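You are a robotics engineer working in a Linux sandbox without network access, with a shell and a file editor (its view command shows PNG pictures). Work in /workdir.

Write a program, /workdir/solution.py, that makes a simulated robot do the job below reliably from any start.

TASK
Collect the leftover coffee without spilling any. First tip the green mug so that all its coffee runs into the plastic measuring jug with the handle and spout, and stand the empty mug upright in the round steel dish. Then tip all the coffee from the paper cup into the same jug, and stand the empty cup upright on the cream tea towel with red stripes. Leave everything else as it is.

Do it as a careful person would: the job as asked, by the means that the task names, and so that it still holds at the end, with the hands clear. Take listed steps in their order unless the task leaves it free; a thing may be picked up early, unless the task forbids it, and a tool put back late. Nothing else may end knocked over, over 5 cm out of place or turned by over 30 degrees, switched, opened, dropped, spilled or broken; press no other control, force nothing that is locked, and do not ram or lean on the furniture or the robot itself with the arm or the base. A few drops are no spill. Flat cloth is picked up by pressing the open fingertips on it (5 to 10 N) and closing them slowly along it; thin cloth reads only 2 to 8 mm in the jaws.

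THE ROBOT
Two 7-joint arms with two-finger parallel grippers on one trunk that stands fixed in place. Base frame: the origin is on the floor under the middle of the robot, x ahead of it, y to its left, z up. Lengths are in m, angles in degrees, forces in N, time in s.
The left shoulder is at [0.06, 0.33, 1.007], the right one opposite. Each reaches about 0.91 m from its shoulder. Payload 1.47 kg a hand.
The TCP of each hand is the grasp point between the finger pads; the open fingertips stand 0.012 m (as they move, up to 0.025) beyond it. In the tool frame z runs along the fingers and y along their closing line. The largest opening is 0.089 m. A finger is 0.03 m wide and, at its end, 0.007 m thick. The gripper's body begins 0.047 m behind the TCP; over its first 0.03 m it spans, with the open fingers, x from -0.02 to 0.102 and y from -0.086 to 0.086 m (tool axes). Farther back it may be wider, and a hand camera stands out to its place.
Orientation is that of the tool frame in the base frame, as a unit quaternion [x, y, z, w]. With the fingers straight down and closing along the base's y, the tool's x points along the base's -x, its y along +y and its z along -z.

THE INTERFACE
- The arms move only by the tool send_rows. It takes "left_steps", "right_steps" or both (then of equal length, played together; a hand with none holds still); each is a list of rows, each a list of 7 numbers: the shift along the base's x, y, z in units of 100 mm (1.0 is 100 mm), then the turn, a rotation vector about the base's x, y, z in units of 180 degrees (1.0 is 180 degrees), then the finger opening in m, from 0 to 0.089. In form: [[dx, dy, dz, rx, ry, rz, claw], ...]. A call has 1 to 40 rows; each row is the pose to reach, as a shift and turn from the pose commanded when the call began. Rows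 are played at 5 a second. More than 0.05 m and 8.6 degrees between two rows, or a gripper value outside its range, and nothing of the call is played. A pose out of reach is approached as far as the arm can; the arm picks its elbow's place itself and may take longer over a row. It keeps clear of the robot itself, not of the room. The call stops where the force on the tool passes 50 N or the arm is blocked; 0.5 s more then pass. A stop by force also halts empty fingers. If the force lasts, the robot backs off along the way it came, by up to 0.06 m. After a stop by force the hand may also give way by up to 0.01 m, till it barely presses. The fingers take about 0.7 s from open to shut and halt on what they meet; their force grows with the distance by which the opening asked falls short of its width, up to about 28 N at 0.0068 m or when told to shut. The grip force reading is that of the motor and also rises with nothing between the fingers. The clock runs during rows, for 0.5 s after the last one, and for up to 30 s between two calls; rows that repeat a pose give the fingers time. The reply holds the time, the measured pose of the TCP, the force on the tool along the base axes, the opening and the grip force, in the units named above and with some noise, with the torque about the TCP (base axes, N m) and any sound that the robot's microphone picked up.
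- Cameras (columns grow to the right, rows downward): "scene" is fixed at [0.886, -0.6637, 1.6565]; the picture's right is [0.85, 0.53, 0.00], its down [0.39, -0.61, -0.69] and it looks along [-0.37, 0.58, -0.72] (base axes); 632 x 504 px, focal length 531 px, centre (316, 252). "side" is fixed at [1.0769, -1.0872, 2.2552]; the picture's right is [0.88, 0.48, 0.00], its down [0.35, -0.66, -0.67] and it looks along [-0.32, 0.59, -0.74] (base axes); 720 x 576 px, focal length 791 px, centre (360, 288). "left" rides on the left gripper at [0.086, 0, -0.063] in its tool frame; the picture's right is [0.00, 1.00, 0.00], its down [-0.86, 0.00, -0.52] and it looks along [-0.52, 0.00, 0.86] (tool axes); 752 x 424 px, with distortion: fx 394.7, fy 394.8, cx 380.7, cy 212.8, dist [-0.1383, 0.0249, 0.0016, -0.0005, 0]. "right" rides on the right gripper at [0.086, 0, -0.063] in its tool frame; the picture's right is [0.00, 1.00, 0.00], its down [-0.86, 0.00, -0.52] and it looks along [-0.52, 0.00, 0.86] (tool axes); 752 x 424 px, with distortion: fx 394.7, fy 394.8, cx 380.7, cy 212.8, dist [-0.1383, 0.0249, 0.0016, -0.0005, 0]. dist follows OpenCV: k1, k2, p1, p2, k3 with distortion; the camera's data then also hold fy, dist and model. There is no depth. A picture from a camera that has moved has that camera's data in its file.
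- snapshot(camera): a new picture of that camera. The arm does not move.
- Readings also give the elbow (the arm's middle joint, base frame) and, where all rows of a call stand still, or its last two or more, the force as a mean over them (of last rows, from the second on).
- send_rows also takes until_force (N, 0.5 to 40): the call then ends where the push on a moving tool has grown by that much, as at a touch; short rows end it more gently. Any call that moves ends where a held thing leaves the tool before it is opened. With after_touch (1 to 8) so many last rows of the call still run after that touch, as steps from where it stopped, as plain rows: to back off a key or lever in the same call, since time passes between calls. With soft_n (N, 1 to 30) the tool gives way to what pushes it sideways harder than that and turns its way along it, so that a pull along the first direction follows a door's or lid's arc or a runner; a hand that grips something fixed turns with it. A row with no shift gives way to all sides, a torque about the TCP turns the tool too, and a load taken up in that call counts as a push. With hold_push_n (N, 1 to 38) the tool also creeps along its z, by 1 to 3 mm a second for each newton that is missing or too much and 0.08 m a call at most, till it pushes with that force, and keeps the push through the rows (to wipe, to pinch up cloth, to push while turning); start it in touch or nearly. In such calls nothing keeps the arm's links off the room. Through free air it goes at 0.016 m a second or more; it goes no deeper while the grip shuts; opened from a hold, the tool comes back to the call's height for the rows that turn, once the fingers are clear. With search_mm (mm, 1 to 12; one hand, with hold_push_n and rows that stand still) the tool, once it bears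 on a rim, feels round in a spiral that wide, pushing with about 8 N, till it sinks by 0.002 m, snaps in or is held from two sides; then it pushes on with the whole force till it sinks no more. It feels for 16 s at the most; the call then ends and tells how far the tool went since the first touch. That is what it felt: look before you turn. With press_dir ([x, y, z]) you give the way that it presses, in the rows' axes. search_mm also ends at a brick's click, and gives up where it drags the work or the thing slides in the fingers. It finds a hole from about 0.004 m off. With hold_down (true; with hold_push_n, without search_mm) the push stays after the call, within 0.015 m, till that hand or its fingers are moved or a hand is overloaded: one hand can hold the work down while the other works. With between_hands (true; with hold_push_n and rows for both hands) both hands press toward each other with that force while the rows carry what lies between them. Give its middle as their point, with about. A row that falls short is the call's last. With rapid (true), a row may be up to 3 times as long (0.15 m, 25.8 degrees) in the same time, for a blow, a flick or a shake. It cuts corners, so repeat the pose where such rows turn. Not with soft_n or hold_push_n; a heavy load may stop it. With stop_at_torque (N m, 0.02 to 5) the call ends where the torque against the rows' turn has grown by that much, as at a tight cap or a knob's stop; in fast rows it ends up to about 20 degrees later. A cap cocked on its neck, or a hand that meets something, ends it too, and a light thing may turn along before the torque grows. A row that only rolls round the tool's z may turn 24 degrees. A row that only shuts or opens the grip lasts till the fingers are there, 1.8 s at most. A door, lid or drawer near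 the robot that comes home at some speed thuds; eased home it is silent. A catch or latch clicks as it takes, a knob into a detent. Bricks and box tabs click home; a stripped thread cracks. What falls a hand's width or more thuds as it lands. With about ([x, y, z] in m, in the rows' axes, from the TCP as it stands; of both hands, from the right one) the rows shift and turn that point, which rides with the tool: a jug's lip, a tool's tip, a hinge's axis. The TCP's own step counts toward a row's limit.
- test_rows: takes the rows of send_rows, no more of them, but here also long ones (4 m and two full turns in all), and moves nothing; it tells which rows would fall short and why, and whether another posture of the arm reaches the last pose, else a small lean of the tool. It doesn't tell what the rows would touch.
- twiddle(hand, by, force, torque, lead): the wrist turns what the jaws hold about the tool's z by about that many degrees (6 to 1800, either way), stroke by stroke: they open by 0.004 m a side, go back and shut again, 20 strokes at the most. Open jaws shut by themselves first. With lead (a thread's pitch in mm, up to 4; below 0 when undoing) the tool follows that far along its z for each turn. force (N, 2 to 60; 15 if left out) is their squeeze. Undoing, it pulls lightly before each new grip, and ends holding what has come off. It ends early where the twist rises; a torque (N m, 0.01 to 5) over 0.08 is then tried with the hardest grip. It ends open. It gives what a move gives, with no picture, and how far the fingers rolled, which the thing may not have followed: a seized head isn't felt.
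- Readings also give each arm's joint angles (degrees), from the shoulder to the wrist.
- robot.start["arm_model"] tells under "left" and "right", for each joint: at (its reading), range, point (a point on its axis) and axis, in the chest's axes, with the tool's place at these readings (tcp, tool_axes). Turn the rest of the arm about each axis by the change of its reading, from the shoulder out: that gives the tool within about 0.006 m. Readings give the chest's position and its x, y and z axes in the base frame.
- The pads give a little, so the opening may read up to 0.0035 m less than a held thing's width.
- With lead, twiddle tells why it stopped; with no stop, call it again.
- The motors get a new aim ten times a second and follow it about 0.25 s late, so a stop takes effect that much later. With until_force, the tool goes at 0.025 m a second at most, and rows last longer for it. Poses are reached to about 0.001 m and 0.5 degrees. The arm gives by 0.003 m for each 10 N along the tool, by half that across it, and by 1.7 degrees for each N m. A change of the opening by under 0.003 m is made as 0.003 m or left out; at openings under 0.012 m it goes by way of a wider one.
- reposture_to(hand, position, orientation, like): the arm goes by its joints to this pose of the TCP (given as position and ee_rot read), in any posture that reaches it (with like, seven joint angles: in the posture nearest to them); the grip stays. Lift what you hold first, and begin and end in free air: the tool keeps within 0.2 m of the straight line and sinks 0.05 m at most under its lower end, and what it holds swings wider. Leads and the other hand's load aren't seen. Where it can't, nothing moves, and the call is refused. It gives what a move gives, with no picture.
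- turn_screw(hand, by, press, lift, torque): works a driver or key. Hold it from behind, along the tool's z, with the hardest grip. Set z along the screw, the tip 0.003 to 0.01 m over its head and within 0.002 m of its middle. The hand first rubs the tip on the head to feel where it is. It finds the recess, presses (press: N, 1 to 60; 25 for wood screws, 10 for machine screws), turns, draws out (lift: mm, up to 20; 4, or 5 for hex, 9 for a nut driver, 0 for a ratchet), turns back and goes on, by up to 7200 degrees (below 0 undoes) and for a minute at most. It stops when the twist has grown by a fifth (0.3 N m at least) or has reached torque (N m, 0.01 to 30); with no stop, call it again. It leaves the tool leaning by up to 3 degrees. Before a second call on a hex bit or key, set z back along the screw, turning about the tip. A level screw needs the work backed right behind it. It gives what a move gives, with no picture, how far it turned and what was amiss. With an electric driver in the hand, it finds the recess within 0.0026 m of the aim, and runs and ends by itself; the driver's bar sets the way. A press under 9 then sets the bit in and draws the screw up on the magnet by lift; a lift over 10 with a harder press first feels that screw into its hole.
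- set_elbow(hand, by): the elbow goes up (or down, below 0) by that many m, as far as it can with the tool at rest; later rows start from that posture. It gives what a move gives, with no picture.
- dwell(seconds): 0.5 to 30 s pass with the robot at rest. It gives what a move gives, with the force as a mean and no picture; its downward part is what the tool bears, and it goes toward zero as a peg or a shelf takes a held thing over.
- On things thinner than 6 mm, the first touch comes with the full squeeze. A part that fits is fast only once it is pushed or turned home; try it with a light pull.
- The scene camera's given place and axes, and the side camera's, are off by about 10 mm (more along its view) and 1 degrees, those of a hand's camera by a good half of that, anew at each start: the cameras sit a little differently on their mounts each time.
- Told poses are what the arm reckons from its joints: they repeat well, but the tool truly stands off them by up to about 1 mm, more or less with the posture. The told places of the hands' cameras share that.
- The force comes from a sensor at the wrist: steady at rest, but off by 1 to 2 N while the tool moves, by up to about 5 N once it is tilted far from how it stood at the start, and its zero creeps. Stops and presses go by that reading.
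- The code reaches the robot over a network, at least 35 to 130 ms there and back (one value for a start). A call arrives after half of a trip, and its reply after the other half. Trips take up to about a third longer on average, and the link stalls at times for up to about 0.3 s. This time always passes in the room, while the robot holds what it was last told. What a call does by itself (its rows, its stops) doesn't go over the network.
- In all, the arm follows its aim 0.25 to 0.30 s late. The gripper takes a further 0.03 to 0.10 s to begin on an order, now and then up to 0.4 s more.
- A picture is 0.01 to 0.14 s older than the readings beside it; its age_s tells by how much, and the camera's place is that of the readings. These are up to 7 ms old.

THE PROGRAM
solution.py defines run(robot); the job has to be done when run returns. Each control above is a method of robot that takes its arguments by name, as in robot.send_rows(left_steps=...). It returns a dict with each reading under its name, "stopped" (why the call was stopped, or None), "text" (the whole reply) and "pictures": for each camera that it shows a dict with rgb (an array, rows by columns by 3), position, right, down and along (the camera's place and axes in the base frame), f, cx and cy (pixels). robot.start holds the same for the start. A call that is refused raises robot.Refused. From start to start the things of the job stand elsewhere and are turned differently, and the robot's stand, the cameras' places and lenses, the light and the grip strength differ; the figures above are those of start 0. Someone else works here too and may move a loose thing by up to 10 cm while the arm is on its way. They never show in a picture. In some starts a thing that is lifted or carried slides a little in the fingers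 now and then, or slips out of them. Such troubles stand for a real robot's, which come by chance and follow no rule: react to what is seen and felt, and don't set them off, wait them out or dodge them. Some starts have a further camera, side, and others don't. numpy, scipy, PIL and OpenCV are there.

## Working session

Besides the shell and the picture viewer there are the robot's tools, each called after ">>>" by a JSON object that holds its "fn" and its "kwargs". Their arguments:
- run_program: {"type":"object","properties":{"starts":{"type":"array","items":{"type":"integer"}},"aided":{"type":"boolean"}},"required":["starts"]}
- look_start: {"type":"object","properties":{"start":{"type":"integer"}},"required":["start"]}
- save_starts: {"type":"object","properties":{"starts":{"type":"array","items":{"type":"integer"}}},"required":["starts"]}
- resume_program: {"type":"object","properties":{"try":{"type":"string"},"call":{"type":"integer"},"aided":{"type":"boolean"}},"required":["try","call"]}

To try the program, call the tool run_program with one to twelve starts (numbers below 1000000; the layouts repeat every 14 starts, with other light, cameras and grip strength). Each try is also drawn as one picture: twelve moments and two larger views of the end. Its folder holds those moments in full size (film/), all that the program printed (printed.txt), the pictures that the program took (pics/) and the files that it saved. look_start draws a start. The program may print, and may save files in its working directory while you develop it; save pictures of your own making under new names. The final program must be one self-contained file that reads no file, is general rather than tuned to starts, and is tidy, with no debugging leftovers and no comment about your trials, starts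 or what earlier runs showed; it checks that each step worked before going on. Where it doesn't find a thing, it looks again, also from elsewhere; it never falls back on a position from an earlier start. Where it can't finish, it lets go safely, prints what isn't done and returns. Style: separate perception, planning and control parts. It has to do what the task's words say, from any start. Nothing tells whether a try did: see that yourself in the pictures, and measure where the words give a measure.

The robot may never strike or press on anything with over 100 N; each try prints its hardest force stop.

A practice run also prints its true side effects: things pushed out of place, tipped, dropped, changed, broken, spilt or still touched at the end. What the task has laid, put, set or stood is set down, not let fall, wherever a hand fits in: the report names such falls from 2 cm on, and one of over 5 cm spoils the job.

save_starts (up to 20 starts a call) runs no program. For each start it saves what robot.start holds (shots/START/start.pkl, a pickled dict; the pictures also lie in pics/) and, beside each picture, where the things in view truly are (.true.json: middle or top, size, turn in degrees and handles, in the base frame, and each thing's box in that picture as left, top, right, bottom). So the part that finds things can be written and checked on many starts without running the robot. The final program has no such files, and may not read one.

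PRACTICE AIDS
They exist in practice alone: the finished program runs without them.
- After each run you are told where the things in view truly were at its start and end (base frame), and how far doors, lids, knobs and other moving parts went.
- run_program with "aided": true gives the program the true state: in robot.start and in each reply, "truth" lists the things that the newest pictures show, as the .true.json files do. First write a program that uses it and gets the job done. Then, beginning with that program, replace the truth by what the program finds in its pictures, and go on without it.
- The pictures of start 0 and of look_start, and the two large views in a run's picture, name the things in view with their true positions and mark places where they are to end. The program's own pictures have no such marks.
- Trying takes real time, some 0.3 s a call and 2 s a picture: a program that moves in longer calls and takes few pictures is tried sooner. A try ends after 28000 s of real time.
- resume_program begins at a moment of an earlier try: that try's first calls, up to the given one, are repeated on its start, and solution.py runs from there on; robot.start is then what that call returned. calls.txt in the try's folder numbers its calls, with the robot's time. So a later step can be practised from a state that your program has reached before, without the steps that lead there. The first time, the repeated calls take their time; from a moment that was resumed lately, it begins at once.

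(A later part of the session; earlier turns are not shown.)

>>> {"fn": "run_program", "kwargs": {"starts": [1,2,4,5,6,7], "aided": true}}

```text
start 1: the program ran to its end; ended at 186 s after 132 calls; force stops 0; side effects: none; picture: runs/006_start1/film.png
truly, at the start (base frame, m): mug middle [0.504, 0.186, 0.807], turned 15.0 degrees; measuring jug middle [0.558, -0.139, 0.832], turned -88.0 degrees; parts dish top [0.472, 0.487, 0.774], turned 19.0 degrees; paper cup middle [0.494, -0.402, 0.816], turned -75.0 degrees; striped linen tea towel middle [0.841, 0.05, 0.761], its own corners [[0.631, 0.355, 0.761], [0.634, -0.245, 0.761], [1.056, -0.249, 0.761], [1.054, 0.351, 0.762]], 100% lying open
truly, at the end (base frame, m): mug middle [0.474, 0.505, 0.821], turned 80.0 degrees; measuring jug middle [0.558, -0.139, 0.832], turned -88.0 degrees; parts dish top [0.472, 0.487, 0.774], turned 19.0 degrees; paper cup middle [0.722, -0.017, 0.817], turned -64.0 degrees; striped linen tea towel middle [0.841, 0.05, 0.761], its own corners [[0.631, 0.355, 0.761], [0.634, -0.245, 0.761], [1.056, -0.249, 0.761], [1.054, 0.351, 0.762]], 100% lying open; steel carabiner middle [0.669, -0.329, 0.767], turned -82.0 degrees; carabiner gate middle [0.656, -0.33, 0.767], turned to -0.0 degrees (shut 0.0, open 32.0); white slider pen middle [0.74, -0.346, 0.769], turned -92.0 degrees; orange slider pen middle [0.713, -0.352, 0.769], turned -86.0 degrees; blue slider pen middle [0.766, -0.35, 0.769], turned -87.0 degrees; orange pen thumb slider middle [0.714, -0.362, 0.776], slid to 0.0 (shut 0.0, open 0.008); capsule cap middle [0.67, -0.397, 0.802], turned -90.0 degrees; turntable key middle [0.816, -0.368, 0.777], slid to -0.0 (shut 0.0,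 open 0.002); felt tray middle [0.715, -0.382, 0.768], turned -90.0 degrees; pill capsule middle [0.67, -0.397, 0.782], turned -90.0 degrees; turntable platter middle [0.898, -0.368, 0.792], turned to -0.0 degrees (shut 0.0, open 360.0)
truly, parts that move: tare key slides from 0 (shut) to 2 (open) mm: -0 at the start, -0 to -0 on the way, -0 at the end; scale power key slides from 0 (shut) to 2 (open) mm: -0 at the start, -0 to -0 on the way, -0 at the end; gauge zero key slides from 0 (shut) to 2 (open) mm: -0 at the start, -0 to -0 on the way, -0 at the end; gauge power key slides from 0 (shut) to 2 (open) mm: -0 at the start, -0 to -0 on the way, -0 at the end; fob light button slides from 0 (shut) to 2 (open) mm: -0 at the start, -0 to -0 on the way, -0 at the end; carabiner gate turns from 0 (shut) to 32 (open) degrees: -0 at the start, -0 to -0 on the way, -0 at the end; orange pen thumb slider slides from 0 (shut) to 8 (open) mm: 0 at the start, 0 to 0 on the way, 0 at the end; white pen thumb slider slides from 0 (shut) to 8 (open) mm: 0 at the start, 0 to 0 on the way, 0 at the end
 10, 6, 122, 64, 94, -136] F [-0.5, 0.1, -0.6] w 0.0703 5.5 
   in hand: off [ 2.4  1.7 -1.8] tilt 0 0
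91 t 135.1 pour/carry right [0.5005, -0.1322, 0.9988] [-24, -8, 24, 143, 96, 67, -133] F [-0.5, -0.1, -0.4] w 0.0703 5.4 
92 t 136.7 pour/weigh right [0.5006, -0.1325, 0.9989] [-24, -8, 24, 143, 96, 67, -133] F [-0.4, -0.1, -0.5] w 0.0703 5.2 
   in hand: off [-1.9  0.4  0.2] tilt 1 1
96 t 140.8 pour right [0.4837, -0.1342, 0.991] [-24, -6, 24, 138, 80, 70, -98] F [-0.5, 0.0, -0.4] w 0.0703 5.5 
   in hand: off [-0.9 -0.5 -0.2] tilt 30 30
100 t 144.4 pour right [0.4813, -0.1327, 0.9821] [-24, 2, 23, 130, 69, 75, -72] F [-0.5, 0.2, -0.2] w 0.0703 5.8 
   in hand: off [-1.  -1.7 -0.3] tilt 55 55
104 t 151.1 pour right [0.5182, -0.1335, 0.9842] [-24, 28, 24, 104, 56, 93, -16] F [-0.5, 0.3, 0.7] w 0.0703 5.4 
105 t 154.2 pour/weigh right [0.518, -0.1335, 0.9842] [-24, 28, 24, 104, 56, 93, -16] F [-0.6, 0.3, 0.8] w 0.0703 5.5 
109 t 161.4 pour right [0.5015, -0.1331, 0.999] [-24, -8, 24, 142, 96, 68, -133] F [-0.4, -0.1, 0.9] w 0.0703 4.4 
110 t 163.0 pour/weigh right [0.5017, -0.1332, 0.9992] [-24, -8, 24, 142, 95, 68, -133] F [-0.6, 0.1, 0.6] w 0.0703 4.7 
poured 1.1
   in hand: off [-1.  -0.2  2.9] tilt 0 0
117 t 168.9 put_down/carry right [0.7221, -0.0226, 0.9963] [-7, 50, 26, 68, 62, 66, -111] F [-0.3, 0.2, 0.5] w 0.0699 3.8 
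   in hand: off [ 2.5 -0.4  1.9] tilt 1 0
121 t 172.3 put_down/move right [0.722, -0.0256, 0.8662] [-7, 62, 25, 67, 62, 64, -121] F [-0.4, 0.1, 0.6] w 0.0699 4.2 
   in hand: off [-0.  -0.1  1.1] tilt 1 0
125 t 173.9 put_down/touch_down/move right [0.7224, -0.026, 0.8512] [-6, 65, 25, 65, 61, 64, -121] F [-0.4, 0.2, 0.8] w 0.0699 4.8 
126 t 177.9 put_down/touch_down/feel right [0.723, -0.0259, 0.8197] [-6, 69, 25, 63, 61, 64, -124] F [-0.6, 0.0, 0.5] w 0.0692 2.7 stopped in row 17 (right hand): the force on the tool changed by as much as was asked; the commanded pose now lies on the row's line, as far along as the tool got
   TRUTH paper cup [ 0.722 -0.016  0.828] -> [ 0.722 -0.017  0.817] yaw -64.0 tilt 0 call 127
127 t 179.7 put_down/release/set_fingers right [0.723, -0.0259, 0.8196] [-6, 69, 25, 63, 61, 64, -124] F [-0.5, 0.0, 0.5] w 0.0888 0.1 
128 t 182.8 put_down/withdraw/move right [0.7223, -0.1034, 0.8406] [-13, 64, 24, 68, 59, 69, -124] F [-0.5, 0.2, 0.7] w 0.0888 0.1 
129 t 186.0 put_down/withdraw/move right [0.7221, -0.1029, 1.0206] [-16, 48, 27, 69, 59, 74, -110] F [-0.4, 0.0, 0.6] w 0.0888 0.1 
Done.
cpu 13 s, calls 132

start 2: the program ran to its end; ended at 178 s after 132 calls; force stops 0; side effects: none; picture: runs/006_start2/film.png
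truly, at the start (base frame, m): mug middle [0.437, 0.153, 0.807], turned -76.0 degrees; measuring jug middle [0.467, -0.048, 0.832], turned -135.0 degrees; parts dish top [0.486, 0.4, 0.774], turned -102.0 degrees; paper cup middle [0.419, -0.384, 0.816], turned 62.0 degrees; striped linen tea towel middle [0.791, 0.05, 0.761], its own corners [[0.581, 0.355, 0.761], [0.584, -0.245, 0.761], [1.007, -0.248, 0.761], [1.003, 0.351, 0.762]], 100% lying open
truly, at the end (base frame, m): mug middle [0.501, 0.388, 0.821], turned -40.0 degrees; measuring jug middle [0.467, -0.048, 0.832], turned -135.0 degrees; parts dish top [0.486, 0.4, 0.774], turned -102.0 degrees; paper cup middle [0.792, 0.051, 0.817], turned 38.0 degrees; striped linen tea towel middle [0.791, 0.05, 0.761], its own corners [[0.581, 0.355, 0.761], [0.584, -0.245, 0.761], [1.007, -0.248, 0.761], [1.003, 0.351, 0.762]], 100% lying open; steel parts dish middle [0.486, 0.4, 0.781], turned -102.0 degrees; tare key middle [0.626, 0.416, 0.777], slid to -0.0 (shut 0.0, open 0.002); show case lid middle [1.077, -0.02, 0.79], turned to -0.0 degrees (shut 0.0, open 100.0); scale power key middle [0.63, 0.484, 0.777], slid to -0.0 (shut 0.0, open 0.002); show case middle [1.078, -0.02, 0.773], turned -90.0 degrees; pocket scale middle [0.672, 0.448, 0.769], turned -93.0 degrees; blue slider pen middle [0.716, -0.35, 0.769], turned -87.0 degrees; white slider pen middle [0.69, -0.346, 0.769], turned -92.0 degrees; blue pen thumb slider middle [0.716, -0.36, 0.776], slid to 0.0 (shut 0.0, open 0.008); turntable platter middle [0.848, -0.368, 0.792], turned to -0.0 degrees (shut 0.0, open 360.0); orange pocket torch middle [1.042, -0.262, 0.806], turned -75.0 degrees
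truly, parts that move: tare key slides from 0 (shut) to 2 (open) mm: -0 at the start, -0 to -0 on the way, -0 at the end; scale power key slides from 0 (shut) to 2 (open) mm: -0 at the start, -0 to -0 on the way, -0 at the end; gauge zero key slides from 0 (shut) to 2 (open) mm: -0 at the start, -0 to -0 on the way, -0 at the end; gauge power key slides from 0 (shut) to 2 (open) mm: -0 at the start, -0 to -0 on the way, -0 at the end; contact arm turns from 0 (shut) to 78 (open) degrees: -0 at the start, -0 to -0 on the way, -0 at the end; lifting lever turns from 0 (shut) to 38 (open) degrees: -0 at the start, -0 to -0 on the way, -0 at the end; fob light button slides from 0 (shut) to 2 (open) mm: -0 at the start, -0 to -0 on the way, -0 at the end; carabiner gate turns from 0 (shut) to 32 (open) degrees: -0 at the start, -0 to -0 on the way, -0 at the end
 pick_up/close_on/raise_load/move right [0.4197, -0.3908, 0.9967] [-46, 18, 8, 111, 43, 113, -144] F [-0.5, -0.1, -1.1] w 0.0696 6.4 
   in hand: off [ 1.1  1.3 -1.3] tilt 0 0
91 t 126.6 pour/carry right [0.444, -0.0831, 0.9984] [-21, 15, 26, 118, 60, 91, -133] F [-0.3, -0.2, -1.0] w 0.0696 6.3 
92 t 128.1 pour/weigh right [0.4441, -0.0832, 0.998] [-21, 15, 26, 117, 60, 91, -133] F [-0.3, -0.3, -0.6] w 0.0696 6.2 
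   in hand: off [ 0.1 -0.7  0.7] tilt 1 0
96 t 132.2 pour right [0.4305, -0.0957, 0.9917] [-18, 15, 25, 113, 50, 94, -102] F [-0.3, -0.1, -1.0] w 0.0696 6.5 
   in hand: off [ 0.2 -1.1  0.4] tilt 30 30
100 t 135.7 pour right [0.4293, -0.0977, 0.9813] [-13, 22, 23, 103, 41, 99, -76] F [-0.3, -0.2, -1.0] w 0.0696 6.9 
   in hand: off [ 1.  -1.6 -0.3] tilt 56 55
104 t 142.2 pour right [0.4552, -0.0702, 0.9839] [0, 49, 19, 68, 38, 124, -16] F [-0.5, -0.5, -0.4] w 0.0696 6.3 
105 t 145.2 pour/weigh right [0.4552, -0.0704, 0.984] [0, 49, 19, 68, 38, 124, -16] F [-0.6, -0.5, -0.4] w 0.0696 6.2 
109 t 152.3 pour right [0.4442, -0.0835, 0.9983] [-22, 15, 27, 118, 60, 91, -133] F [-0.3, -0.3, -0.3] w 0.0696 6.2 
110 t 154.0 pour/weigh right [0.4438, -0.0833, 0.9983] [-22, 15, 26, 118, 60, 91, -133] F [-0.2, -0.3, -0.2] w 0.0696 6.5 
poured 0.39999999999999997
   in hand: off [ 0.1 -0.9  0.4] tilt 0 0
117 t 161.4 put_down/carry right [0.7896, 0.0422, 0.9984] [5, 57, 22, 55, 67, 48, -102] F [-0.3, -0.2, 0.0] w 0.0696 5.9 
   in hand: off [ 0.  -1.6  0.3] tilt 1 0
121 t 164.7 put_down/move right [0.7906, 0.0414, 0.8713] [5, 70, 25, 53, 69, 46, -114] F [-0.2, 0.0, -0.1] w 0.0696 6.5 
   in hand: off [-0.4 -0.7  0.4] tilt 1 0
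125 t 166.3 put_down/touch_down/move right [0.7905, 0.0419, 0.8553] [5, 72, 26, 51, 69, 46, -116] F [-0.1, -0.1, -0.1] w 0.0696 5.9 
126 t 170.3 put_down/touch_down/feel right [0.7901, 0.0416, 0.8242] [5, 76, 26, 48, 68, 46, -116] F [-0.2, 0.0, 0.7] w 0.0696 6.6 stopped in row 17 (right hand): the force on the tool changed by as much as was asked; the commanded pose now lies on the row's line, as far along as the tool got
127 t 172.1 put_down/release/set_fingers right [0.7901, 0.0416, 0.8244] [5, 76, 26, 48, 68, 46, -116] F [0.0, -0.1, 0.2] w 0.0888 0.1 
128 t 175.1 put_down/withdraw/move right [0.7698, -0.0329, 0.8459] [-6, 64, 27, 68, 71, 48, -123] F [-0.1, -0.1, 0.3] w 0.0888 0.0 
129 t 178.2 put_down/withdraw/move right [0.7699, -0.0332, 1.0202] [-7, 47, 27, 70, 67, 51, -107] F [-0.2, -0.1, 0.2] w 0.0888 0.0 
Done.
cpu 12 s, calls 132

start 4: the program ran to its end; ended at 176 s after 132 calls; force stops 0; side effects: none; picture: runs/006_start4/film.png
truly, at the start (base frame, m): mug middle [0.479, 0.18, 0.807], turned 20.0 degrees; measuring jug middle [0.472, -0.034, 0.832], turned 99.0 degrees; parts dish top [0.471, 0.445, 0.774], turned 128.0 degrees; paper cup middle [0.521, -0.398, 0.816], turned 179.0 degrees; striped linen tea towel middle [0.841, 0.1, 0.761], its own corners [[0.631, 0.405, 0.761], [0.634, -0.195, 0.761], [1.056, -0.199, 0.761], [1.054, 0.401, 0.762]], 100% lying open
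truly, at the end (base frame, m): mug middle [0.47, 0.454, 0.821], turned 108.0 degrees; measuring jug middle [0.472, -0.034, 0.832], turned 99.0 degrees; parts dish top [0.471, 0.445, 0.774], turned 128.0 degrees; paper cup middle [0.781, 0.099, 0.817], turned 178.0 degrees; striped linen tea towel middle [0.841, 0.1, 0.761], its own corners [[0.631, 0.405, 0.761], [0.634, -0.195, 0.761], [1.057, -0.199, 0.761], [1.054, 0.401, 0.762]], 100% lying open; steel parts dish middle [0.471, 0.445, 0.781], turned 128.0 degrees; white slider pen middle [0.74, -0.296, 0.769], turned -92.0 degrees; steel carabiner middle [0.669, -0.279, 0.767], turned -82.0 degrees; blue slider pen middle [0.766, -0.3, 0.769], turned -87.0 degrees; carabiner gate middle [0.656, -0.28, 0.767], turned to -0.0 degrees (shut 0.0, open 32.0); orange slider pen middle [0.713, -0.302, 0.769], turned -86.0 degrees; white pen thumb slider middle [0.74, -0.306, 0.776], slid to 0.0 (shut 0.0, open 0.008); blue pen thumb slider middle [0.766, -0.31, 0.776], slid to 0.0 (shut 0.0, open 0.008); tare key middle [0.676, 0.466, 0.777], slid to -0.0 (shut 0.0, open 0.002); turntable key middle [0.816, -0.318, 0.777], slid to -0.0 (shut 0.0, open 0.002); turntable platter middle [0.898, -0.318, 0.792], turned to -0.0 degrees (shut 0.0, open 360.0)
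truly, parts that move: tare key slides from 0 (shut) to 2 (open) mm: -0 at the start, -0 to -0 on the way, -0 at the end; scale power key slides from 0 (shut) to 2 (open) mm: -0 at the start, -0 to -0 on the way, -0 at the end; gauge zero key slides from 0 (shut) to 2 (open) mm: -0 at the start, -0 to -0 on the way, -0 at the end; fob light button slides from 0 (shut) to 2 (open) mm: -0 at the start, -0 to -0 on the way, -0 at the end; carabiner gate turns from 0 (shut) to 32 (open) degrees: -0 at the start, -0 to -0 on the way, -0 at the end; orange pen thumb slider slides from 0 (shut) to 8 (open) mm: 0 at the start, 0 to 0 on the way, 0 at the end; white pen thumb slider slides from 0 (shut) to 8 (open) mm: 0 at the start, 0 to 0 on the way, 0 at the end; lifting lever turns from 0 (shut) to 38 (open) degrees: -0 at the start, -0 to -0 on the way, -0 at the end
 57, 89, -148] F [0.8, -0.3, -1.0] w 0.07 4.8 
87 t 117.0 pick_up/close_on/raise_load/move right [0.5196, -0.4054, 0.9977] [-45, 20, 8, 109, 59, 99, -134] F [1.0, -0.4, -0.9] w 0.0695 5.5 
   in hand: off [ 0.7 -0.1 -3.1] tilt 5 0
91 t 125.0 pour/carry right [0.4386, -0.0946, 0.9986] [-22, 14, 26, 118, 59, 93, -133] F [1.5, 0.0, -1.1] w 0.0695 4.9 
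92 t 126.6 pour/weigh right [0.4387, -0.0947, 0.999] [-22, 14, 25, 118, 59, 93, -133] F [1.3, 0.4, -1.2] w 0.0695 4.8 
   in hand: off [1.  0.1 0.7] tilt 5 0
96 t 130.5 pour right [0.4267, -0.1068, 0.9923] [-19, 15, 24, 113, 49, 95, -103] F [1.3, 0.4, -1.4] w 0.0695 4.9 
   in hand: off [ 1.4 -0.6  2.4] tilt 31 30
100 t 133.8 pour right [0.4239, -0.1098, 0.983] [-14, 21, 23, 104, 40, 101, -78] F [1.3, 0.6, -1.6] w 0.0695 4.6 
   in hand: off [ 0.3 -0.3 -0.1] tilt 55 55
104 t 140.2 pour right [0.4523, -0.0834, 0.9839] [-1, 48, 19, 70, 37, 124, -18] F [1.9, 0.9, -1.0] w 0.0695 4.8 
105 t 143.2 pour/weigh right [0.452, -0.0834, 0.9839] [-1, 48, 19, 70, 37, 124, -18] F [1.9, 0.8, -0.7] w 0.0695 4.6 
109 t 150.1 pour right [0.4387, -0.0963, 0.9973] [-22, 14, 26, 118, 59, 93, -134] F [1.3, 0.0, -0.6] w 0.0695 4.3 
110 t 151.7 pour/weigh right [0.4385, -0.0959, 0.9974] [-22, 14, 26, 118, 59, 93, -133] F [1.4, 0.1, -0.6] w 0.0695 4.8 
poured 0.6
   in hand: off [ 0.2 -0.9 -0. ] tilt 7 0
117 t 159.4 put_down/carry right [0.7781, 0.0912, 0.9973] [10, 59, 22, 52, 66, 44, -101] F [1.2, -0.5, -0.1] w 0.0688 3.0 
   in hand: off [ 1.3  0.4 10.1] tilt 8 0
121 t 162.7 put_down/move right [0.7778, 0.0906, 0.8597] [9, 73, 26, 49, 69, 42, -114] F [1.1, -0.6, 0.1] w 0.0688 3.2 
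   in hand: off [-0.3 -0.4  0.5] tilt 8 0
125 t 164.1 put_down/touch_down/move right [0.7779, 0.0902, 0.8434] [10, 75, 27, 48, 69, 42, -115] F [0.8, -0.7, -0.4] w 0.0688 3.5 
126 t 168.1 put_down/touch_down/feel right [0.7785, 0.0901, 0.8036] [11, 82, 27, 42, 68, 43, -116] F [0.7, -0.6, 0.3] w 0.0685 2.1 stopped in row 19 (right hand): the held thing left the tool; the commanded pose is now the measured one
Looking for it again: the paper cup slipped out of the fingers.
127 t 170.0 release/set_fingers right [0.7784, 0.0905, 0.8039] [11, 82, 27, 42, 68, 43, -116] F [0.8, -0.5, 0.2] w 0.0887 0.1 
128 t 172.8 withdraw/move right [0.7583, 0.0158, 0.8246] [-2, 67, 30, 67, 72, 44, -126] F [1.3, -0.4, 0.0] w 0.0887 0.0 
129 t 176.2 withdraw/move right [0.7583, 0.0156, 1.0201] [-3, 48, 30, 71, 68, 46, -107] F [1.1, -0.8, 0.2] w 0.0887 0.1 
Done.
cpu 13 s, calls 132

start 5: the program ran to its end; ended at 232 s after 174 calls; force stops 0; side effects: none; picture: runs/006_start5/film.png
truly, at the start (base frame, m): mug middle [0.451, 0.189, 0.807], turned 166.0 degrees; measuring jug middle [0.467, 0.033, 0.832], turned -90.0 degrees; parts dish top [0.493, 0.461, 0.774], turned -82.0 degrees; paper cup middle [0.523, -0.428, 0.816], turned 100.0 degrees; striped linen tea towel middle [0.841, 0.05, 0.761], its own corners [[0.631, 0.355, 0.761], [0.634, -0.245, 0.761], [1.056, -0.249, 0.761], [1.054, 0.351, 0.762]], 100% lying open
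truly, at the end (base frame, m): mug middle [0.477, 0.452, 0.821], turned -153.0 degrees; measuring jug middle [0.467, 0.033, 0.832], turned -90.0 degrees; parts dish top [0.493, 0.461, 0.774], turned -82.0 degrees; paper cup middle [0.782, 0.05, 0.817], turned 99.0 degrees; striped linen tea towel middle [0.841, 0.05, 0.761], its own corners [[0.631, 0.355, 0.761], [0.634, -0.245, 0.761], [1.056, -0.249, 0.761], [1.054, 0.351, 0.762]], 100% lying open; steel parts dish middle [0.493, 0.461, 0.781], turned -82.0 degrees; tare key middle [0.676, 0.416, 0.777], slid to -0.0 (shut 0.0, open 0.002); scale power key middle [0.68, 0.484, 0.777], slid to -0.0 (shut 0.0, open 0.002); white slider pen middle [0.74, -0.346, 0.769], turned -92.0 degrees; steel carabiner middle [0.669, -0.329, 0.767], turned -82.0 degrees; blue slider pen middle [0.766, -0.35, 0.769], turned -87.0 degrees; carabiner gate middle [0.656, -0.33, 0.767], turned to -0.0 degrees (shut 0.0, open 32.0); orange slider pen middle [0.713, -0.352, 0.769], turned -86.0 degrees; pocket scale middle [0.722, 0.448, 0.769], turned -93.0 degrees; blue pen thumb slider middle [0.766, -0.36, 0.776], slid to 0.0 (shut 0.0, open 0.008); turntable key middle [0.816, -0.368, 0.777], slid to -0.0 (shut 0.0, open 0.002)
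truly, parts that move: tare key slides from 0 (shut) to 2 (open) mm: -0 at the start, -0 to -0 on the way, -0 at the end; scale power key slides from 0 (shut) to 2 (open) mm: -0 at the start, -0 to -0 on the way, -0 at the end; gauge zero key slides from 0 (shut) to 2 (open) mm: -0 at the start, -0 to -0 on the way, -0 at the end; gauge power key slides from 0 (shut) to 2 (open) mm: -0 at the start, -0 to -0 on the way, -0 at the end; fob light button slides from 0 (shut) to 2 (open) mm: -0 at the start, -0 to -0 on the way, -0 at the end; carabiner gate turns from 0 (shut) to 32 (open) degrees: -0 at the start, -0 to -0 on the way, -0 at the end; orange pen thumb slider slides from 0 (shut) to 8 (open) mm: 0 at the start, 0 to 0 on the way, 0 at the end; blue pen thumb slider slides from 0 (shut) to 8 (open) mm: 0 at the start, 0 to 0 on the way, 0 at the end
 24, 9, 103, 57, 102, -133] F [-0.9, 0.0, -1.7] w 0.0693 5.5 
   in hand: off [ 1.3 -0.3 -0.1] tilt 0 0
133 t 180.7 pour/carry right [0.4304, 0.0031, 0.9978] [-16, 15, 32, 119, 67, 81, -131] F [-1.6, 0.8, -0.9] w 0.0693 5.4 
134 t 182.2 pour/weigh right [0.4304, 0.0029, 0.9977] [-16, 15, 32, 119, 67, 81, -131] F [-1.8, 0.7, -1.0] w 0.0693 5.4 
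   in hand: off [ 1.5  0.1 -0.1] tilt 0 0
138 t 186.3 pour right [0.4176, -0.0094, 0.99] [-12, 17, 30, 113, 54, 85, -98] F [-2.1, 0.6, -0.2] w 0.0693 5.8 
   in hand: off [ 1.2 -0.2  0.1] tilt 30 30
142 t 189.7 pour right [0.4165, -0.0109, 0.982] [-7, 24, 28, 104, 46, 91, -71] F [-1.6, 0.6, -0.9] w 0.0696 5.9 
   in hand: off [ 0.8 -0.2 -0.1] tilt 55 55
146 t 196.1 pour right [0.4432, 0.0155, 0.9831] [6, 52, 24, 65, 40, 116, -10] F [-1.9, 0.8, -0.1] w 0.0696 5.1 
147 t 199.2 pour/weigh right [0.4431, 0.0154, 0.9834] [6, 52, 24, 65, 41, 117, -10] F [-2.3, 1.0, 0.2] w 0.0696 5.6 
151 t 206.3 pour right [0.4307, 0.0034, 0.9979] [-16, 16, 33, 119, 67, 81, -131] F [-2.0, 0.2, -0.6] w 0.0696 5.4 
152 t 207.9 pour/weigh right [0.4308, 0.003, 0.9977] [-16, 16, 33, 119, 67, 81, -131] F [-1.4, 0.7, -0.7] w 0.0696 5.9 
poured 0.30000000000000004
   in hand: off [ 1.2 -0.4 -0.1] tilt 0 0
159 t 215.4 put_down/carry right [0.7792, 0.0445, 0.9973] [4, 55, 24, 60, 68, 46, -106] F [-0.8, 0.2, -0.8] w 0.0696 5.3 
   in hand: off [ 2.6 -0.5 -0.7] tilt 0 0
163 t 218.6 put_down/move right [0.7789, 0.0412, 0.8706] [3, 67, 27, 58, 70, 45, -118] F [-0.7, 0.0, -0.9] w 0.0696 5.5 
   in hand: off [-0.9  0.4  0.7] tilt 0 0
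167 t 220.0 put_down/touch_down/move right [0.7778, 0.0407, 0.855] [3, 68, 27, 58, 71, 44, -119] F [-1.0, 0.3, -1.2] w 0.0696 5.7 
168 t 224.1 put_down/touch_down/feel right [0.7785, 0.0417, 0.8238] [3, 73, 28, 55, 71, 44, -121] F [-0.8, 0.3, -1.0] w 0.0689 3.4 stopped in row 17 (right hand): the force on the tool changed by as much as was asked; the commanded pose now lies on the row's line, as far along as the tool got
   TRUTH paper cup [0.782 0.05  0.828] -> [0.782 0.05  0.817] yaw 99.0 tilt 0 call 169
169 t 225.9 put_down/release/set_fingers right [0.7784, 0.0417, 0.8236] [3, 73, 28, 55, 71, 44, -121] F [-0.8, 0.1, -0.9] w 0.0889 0.1 
170 t 228.8 put_down/withdraw/move right [0.7575, -0.0326, 0.8443] [-8, 62, 29, 73, 73, 47, -127] F [-1.5, 0.8, -1.2] w 0.0889 0.1 
171 t 231.8 put_down/withdraw/move right [0.7577, -0.0326, 1.0204] [-9, 45, 29, 75, 68, 50, -110] F [-1.2, 0.0, -0.6] w 0.0889 0.0 
Done.
cpu 20 s, calls 174

start 6: the program ran to its end; ended at 182 s after 132 calls; force stops 0; side effects: none; picture: runs/006_start6/film.png
truly, at the start (base frame, m): mug middle [0.537, 0.269, 0.807], turned 121.0 degrees; measuring jug middle [0.511, -0.112, 0.832], turned 130.0 degrees; parts dish top [0.527, 0.542, 0.774], turned 1.0 degrees; paper cup middle [0.497, -0.428, 0.816], turned -92.0 degrees; striped linen tea towel middle [0.841, 0.05, 0.761], its own corners [[0.631, 0.355, 0.761], [0.634, -0.245, 0.761], [1.057, -0.248, 0.761], [1.053, 0.351, 0.762]], 100% lying open
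truly, at the end (base frame, m): mug middle [0.513, 0.551, 0.821], turned 145.0 degrees; measuring jug middle [0.511, -0.112, 0.832], turned 130.0 degrees; parts dish top [0.527, 0.542, 0.774], turned 1.0 degrees; paper cup middle [0.783, -0.013, 0.817], turned -87.0 degrees; striped linen tea towel middle [0.841, 0.05, 0.761], its own corners [[0.631, 0.355, 0.761], [0.634, -0.245, 0.761], [1.057, -0.248, 0.761], [1.053, 0.351, 0.762]], 100% lying open; white slider pen middle [0.74, -0.346, 0.769], turned -92.0 degrees; blue slider pen middle [0.766, -0.35, 0.769], turned -87.0 degrees; steel carabiner middle [0.669, -0.329, 0.767], turned -82.0 degrees; orange slider pen middle [0.713, -0.352, 0.769], turned -86.0 degrees; carabiner gate middle [0.656, -0.33, 0.767], turned to -0.0 degrees (shut 0.0, open 32.0); turntable key middle [0.816, -0.368, 0.777], slid to -0.0 (shut 0.0, open 0.002); capsule cap middle [0.67, -0.397, 0.802], turned -90.0 degrees; turntable platter middle [0.898, -0.368, 0.792], turned to -0.0 degrees (shut 0.0, open 360.0); felt tray middle [0.715, -0.382, 0.768], turned -90.0 degrees; display turntable middle [0.888, -0.368, 0.774], turned -90.0 degrees; pill capsule middle [0.67, -0.397, 0.782], turned -90.0 degrees
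truly, parts that move: tare key slides from 0 (shut) to 2 (open) mm: -0 at the start, -0 to -0 on the way, -0 at the end; scale power key slides from 0 (shut) to 2 (open) mm: -0 at the start, -0 to -0 on the way, -0 at the end; gauge zero key slides from 0 (shut) to 2 (open) mm: -0 at the start, -0 to -0 on the way, -0 at the end; gauge power key slides from 0 (shut) to 2 (open) mm: -0 at the start, -0 to -0 on the way, -0 at the end; fob light button slides from 0 (shut) to 2 (open) mm: -0 at the start, -0 to -0 on the way, -0 at the end; carabiner gate turns from 0 (shut) to 32 (open) degrees: -0 at the start, -0 to -0 on the way, -0 at the end; orange pen thumb slider slides from 0 (shut) to 8 (open) mm: 0 at the start, 0 to 0 on the way, 0 at the end; white pen thumb slider slides from 0 (shut) to 8 (open) mm: 0 at the start, 0 to 0 on the way, 0 at the end
.6, 2.2, -0.2] w 0.0701 5.2 
87 t 122.8 pick_up/close_on/raise_load/move right [0.4944, -0.4345, 0.9968] [-49, 13, 6, 118, 62, 96, -136] F [0.4, 2.1, 0.0] w 0.0701 5.0 
   in hand: off [ 0.6  0.1 -0.9] tilt 0 0
91 t 130.4 pour/carry right [0.4741, -0.1579, 0.9965] [-29, 10, 22, 123, 65, 90, -135] F [0.3, 0.8, 0.0] w 0.0701 5.4 
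92 t 131.9 pour/weigh right [0.4741, -0.1582, 0.9965] [-29, 10, 21, 123, 65, 90, -135] F [0.3, 0.6, 0.0] w 0.0701 5.5 
   in hand: off [ 0.9 -0.4 -0.6] tilt 0 0
96 t 136.1 pour right [0.4584, -0.1678, 0.9899] [-26, 11, 20, 118, 53, 92, -103] F [-0.1, 0.1, -0.2] w 0.0701 5.2 
   in hand: off [ 0.4 -0.  -0.5] tilt 30 30
100 t 139.7 pour right [0.4565, -0.169, 0.9814] [-22, 17, 20, 110, 45, 97, -77] F [-0.1, -0.5, -0.1] w 0.0701 5.2 
   in hand: off [ 1.   0.8 -0.5] tilt 55 55
104 t 146.2 pour right [0.4882, -0.1498, 0.9841] [-11, 43, 17, 77, 40, 119, -18] F [0.9, -1.0, 1.0] w 0.0704 5.3 
105 t 149.3 pour/weigh right [0.4882, -0.1499, 0.984] [-12, 43, 17, 77, 40, 119, -18] F [0.9, -1.1, 0.9] w 0.0704 5.5 
109 t 156.5 pour right [0.474, -0.1578, 0.9969] [-28, 10, 21, 124, 65, 90, -134] F [0.1, 0.5, 0.7] w 0.0704 5.0 
110 t 158.1 pour/weigh right [0.4741, -0.1579, 0.997] [-28, 10, 21, 124, 65, 90, -134] F [0.0, 0.6, 0.8] w 0.0704 5.5 
poured 0.8
   in hand: off [ 0.6 -0.3 -0.1] tilt 1 0
117 t 165.1 put_down/carry right [0.7799, -0.0223, 0.9969] [-3, 51, 24, 67, 69, 51, -109] F [0.6, 1.8, 0.8] w 0.0704 5.2 
   in hand: off [1.2 0.1 0. ] tilt 0 0
121 t 168.5 put_down/move right [0.7789, -0.0219, 0.8689] [-4, 63, 26, 66, 72, 48, -121] F [0.5, 1.6, 0.8] w 0.0704 5.6 
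   in hand: off [ 0.8  0.1 -0. ] tilt 0 0
125 t 170.1 put_down/touch_down/move right [0.779, -0.0215, 0.8544] [-4, 65, 26, 64, 71, 49, -122] F [0.8, 1.8, 0.6] w 0.0704 5.2 
126 t 174.0 put_down/touch_down/feel right [0.7799, -0.0221, 0.8231] [-3, 69, 26, 61, 71, 49, -123] F [0.3, 1.7, 1.3] w 0.0704 5.3 stopped in row 16 (right hand): the force on the tool changed by as much as was asked; the commanded pose now lies on the row's line, as far along as the tool got
127 t 175.8 put_down/release/set_fingers right [0.7791, -0.0228, 0.8233] [-3, 69, 26, 62, 71, 49, -124] F [0.4, 1.7, 0.8] w 0.0887 0.0 
128 t 178.9 put_down/withdraw/move right [0.7585, -0.0972, 0.8444] [-13, 60, 26, 75, 71, 53, -127] F [0.7, 1.7, 1.0] w 0.0887 0.0 
129 t 181.9 put_down/withdraw/move right [0.7586, -0.0969, 1.0197] [-14, 43, 27, 77, 68, 56, -111] F [0.4, 1.9, 0.9] w 0.0887 0.1 
Done.
cpu 13 s, calls 132

start 7: the program ran to its end; ended at 176 s after 132 calls; force stops 0; side effects: none; picture: runs/006_start7/film.png
truly, at the start (base frame, m): mug middle [0.383, 0.119, 0.807], turned 99.0 degrees; measuring jug middle [0.442, -0.144, 0.832], turned 3.0 degrees; parts dish top [0.429, 0.527, 0.774], turned 138.0 degrees; paper cup middle [0.497, -0.454, 0.816], turned 148.0 degrees; striped linen tea towel middle [0.791, 0.05, 0.761], its own corners [[0.581, 0.355, 0.761], [0.584, -0.245, 0.761], [1.007, -0.248, 0.761], [1.003, 0.351, 0.762]], 100% lying open
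truly, at the end (base frame, m): mug middle [0.418, 0.541, 0.821], turned 129.0 degrees; measuring jug middle [0.442, -0.144, 0.832], turned 3.0 degrees; parts dish top [0.429, 0.527, 0.774], turned 139.0 degrees; paper cup middle [0.731, 0.05, 0.817], turned 147.0 degrees; striped linen tea towel middle [0.791, 0.05, 0.761], its own corners [[0.581, 0.355, 0.761], [0.584, -0.245, 0.761], [1.007, -0.248, 0.761], [1.004, 0.351, 0.762]], 100% lying open; white slider pen middle [0.69, -0.346, 0.769], turned -92.0 degrees; blue slider pen middle [0.716, -0.35, 0.769], turned -87.0 degrees; steel carabiner middle [0.619, -0.329, 0.767], turned -82.0 degrees; orange slider pen middle [0.663, -0.352, 0.769], turned -86.0 degrees; carabiner gate middle [0.606, -0.33, 0.767], turned to -0.0 degrees (shut 0.0, open 32.0); turntable key middle [0.766, -0.368, 0.777], slid to -0.0 (shut 0.0, open 0.002); show case lid middle [1.077, -0.02, 0.79], turned to -0.0 degrees (shut 0.0, open 100.0); turntable platter middle [0.848, -0.368, 0.792], turned to -0.0 degrees (shut 0.0, open 360.0); torch button middle [1.031, -0.265, 0.827], slid to -0.0 (shut 0.0, open 0.002); show case middle [1.078, -0.02, 0.773], turned -90.0 degrees; display turntable middle [0.838, -0.368, 0.774], turned -90.0 degrees
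truly, parts that move: tare key slides from 0 (shut) to 2 (open) mm: -0 at the start, -0 to -0 on the way, -0 at the end; scale power key slides from 0 (shut) to 2 (open) mm: -0 at the start, -0 to -0 on the way, -0 at the end; gauge zero key slides from 0 (shut) to 2 (open) mm: -0 at the start, -0 to -0 on the way, -0 at the end; gauge power key slides from 0 (shut) to 2 (open) mm: -0 at the start, -0 to -0 on the way, -0 at the end; contact arm turns from 0 (shut) to 78 (open) degrees: -0 at the start, -0 to -0 on the way, -0 at the end; lifting lever turns from 0 (shut) to 38 (open) degrees: -0 at the start, -0 to -0 on the way, -0 at the end; fob light button slides from 0 (shut) to 2 (open) mm: -0 at the start, -0 to -0 on the way, -0 at the end; carabiner gate turns from 0 (shut) to 32 (open) degrees: -0 at the start, -0 to -0 on the way, -0 at the end
.2 
87 t 118.0 pick_up/close_on/raise_load/move right [0.4974, -0.4613, 0.9978] [-49, 31, 8, 92, 49, 112, -136] F [0.8, -0.5, -0.9] w 0.0699 5.1 
   in hand: off [ 1.2  0.4 -0.2] tilt 0 1
91 t 125.3 pour/carry right [0.4187, -0.2018, 0.9979] [-24, 30, 26, 95, 31, 118, -140] F [-0.2, 0.0, -0.9] w 0.0699 4.8 
92 t 126.8 pour/weigh right [0.4187, -0.2018, 0.9978] [-24, 30, 26, 95, 31, 118, -140] F [-0.2, 0.0, -0.4] w 0.0699 5.4 
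   in hand: off [ 1.3 -0.1 -0. ] tilt 1 0
96 t 130.8 pour right [0.4139, -0.2196, 0.9903] [-18, 30, 22, 91, 22, 120, -116] F [-0.2, -0.2, -0.6] w 0.0699 5.2 
   in hand: off [ 1.1  0.4 -0.4] tilt 30 30
100 t 134.1 pour right [0.4127, -0.2215, 0.9817] [-11, 32, 20, 86, 16, 124, -95] F [0.1, 0.0, -0.7] w 0.0699 5.8 
   in hand: off [ 1.7 -0.5 -0.2] tilt 55 55
104 t 140.5 pour right [0.4234, -0.185, 0.9839] [9, 51, 11, 60, 12, 146, -45] F [-0.8, 0.2, -0.2] w 0.0705 5.0 
105 t 143.5 pour/weigh right [0.4233, -0.1851, 0.9839] [9, 51, 11, 59, 12, 146, -45] F [-0.5, 0.6, 0.0] w 0.0705 5.2 
109 t 150.6 pour right [0.4187, -0.2017, 0.9982] [-24, 31, 26, 95, 32, 118, -140] F [0.1, -0.1, -0.2] w 0.0705 4.0 
110 t 152.1 pour/weigh right [0.4187, -0.2018, 0.9984] [-24, 31, 26, 95, 32, 118, -140] F [0.1, 0.0, -0.1] w 0.0705 5.5 
poured 0.30000000000000004
   in hand: off [ 1.2 -0.1 -0.7] tilt 0 0
117 t 159.8 put_down/carry right [0.7306, 0.0433, 0.9975] [0, 56, 26, 59, 60, 62, -105] F [0.9, -0.3, -0.1] w 0.0705 4.7 
   in hand: off [ 0.7 -0.4 -0.8] tilt 0 0
121 t 163.0 put_down/move right [0.7312, 0.0428, 0.8692] [2, 68, 24, 57, 63, 61, -116] F [1.0, -0.5, 0.2] w 0.0705 5.4 
   in hand: off [ 1.2  0.2 -0.5] tilt 0 0
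125 t 164.4 put_down/touch_down/move right [0.7314, 0.0436, 0.8557] [2, 69, 24, 56, 62, 61, -116] F [1.1, -0.6, 0.6] w 0.0705 4.6 
126 t 168.2 put_down/touch_down/feel right [0.7312, 0.0425, 0.8242] [3, 73, 24, 53, 62, 61, -118] F [0.9, -0.8, 0.7] w 0.0705 5.1 stopped in row 16 (right hand): the force on the tool changed by as much as was asked; the commanded pose now lies on the row's line, as far along as the tool got
127 t 170.2 put_down/release/set_fingers right [0.7312, 0.0425, 0.8242] [3, 73, 24, 53, 62, 61, -118] F [0.8, -0.6, 0.2] w 0.0887 0.1 
128 t 173.0 put_down/withdraw/move right [0.7306, -0.0347, 0.8452] [-6, 66, 24, 62, 61, 66, -120] F [0.8, -0.3, -0.1] w 0.0887 0.1 
129 t 176.0 put_down/withdraw/move right [0.7305, -0.0352, 1.0205] [-8, 51, 26, 64, 60, 69, -106] F [1.0, -0.7, 0.1] w 0.0887 0.1 
Done.
cpu 12 s, calls 132
```

```bash
cd /workdir; grep -n "TRUTH\|poured\|Stopped\|Done\|done\|CRASH\|REFUSED\|again" runs/0{06,07,08,09,10,11}*/printed.txt | cut -c1-200
```

```text
runs/006_start1/printed.txt:24:poured 0.8999999999999999
runs/006_start1/printed.txt:54:poured 1.1
runs/006_start1/printed.txt:62:   TRUTH paper cup [ 0.722 -0.016  0.828] -> [ 0.722 -0.017  0.817] yaw -64.0 tilt 0 call 127
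runs/006_start1/printed.txt:66:Done.
runs/006_start2/printed.txt:24:poured 1.3000000000000003
runs/006_start2/printed.txt:54:poured 0.39999999999999997
runs/006_start2/printed.txt:65:Done.
runs/006_start4/printed.txt:24:poured 1.0
runs/006_start4/printed.txt:32:   TRUTH mug [0.465 0.463 0.823] -> [0.47  0.454 0.821] yaw 108.0 tilt 0 call 66
runs/006_start4/printed.txt:55:poured 0.6
runs/006_start4/printed.txt:63:Looking for it again: the paper cup slipped out of the fingers.
runs/006_start4/printed.txt:67:Done.
runs/006_start5/printed.txt:18:   TRUTH mug [0.455 0.187 0.807] -> [0.459 0.185 0.807] yaw 170.0 tilt 0 call 48
runs/006_start5/printed.txt:40:poured 0.8999999999999999
runs/006_start5/printed.txt:70:poured 0.30000000000000004
runs/006_start5/printed.txt:78:   TRUTH paper cup [0.782 0.05  0.828] -> [0.782 0.05  0.817] yaw 99.0 tilt 0 call 169
runs/006_start5/printed.txt:82:Done.
runs/006_start6/printed.txt:24:poured 0.6000000000000001
runs/006_start6/printed.txt:54:poured 0.8
runs/006_start6/printed.txt:65:Done.
runs/006_start7/printed.txt:24:poured 0.6999999999999997
runs/006_start7/printed.txt:54:poured 0.30000000000000004
runs/006_start7/printed.txt:65:Done.grep: runs/007*/printed.txt: No such file or directory
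grep: runs/008*/printed.txt: No such file or directory
grep: runs/009*/printed.txt: No such file or directory
grep: runs/010*/printed.txt: No such file or directory
grep: runs/011*/printed.txt: No such file or directory
```

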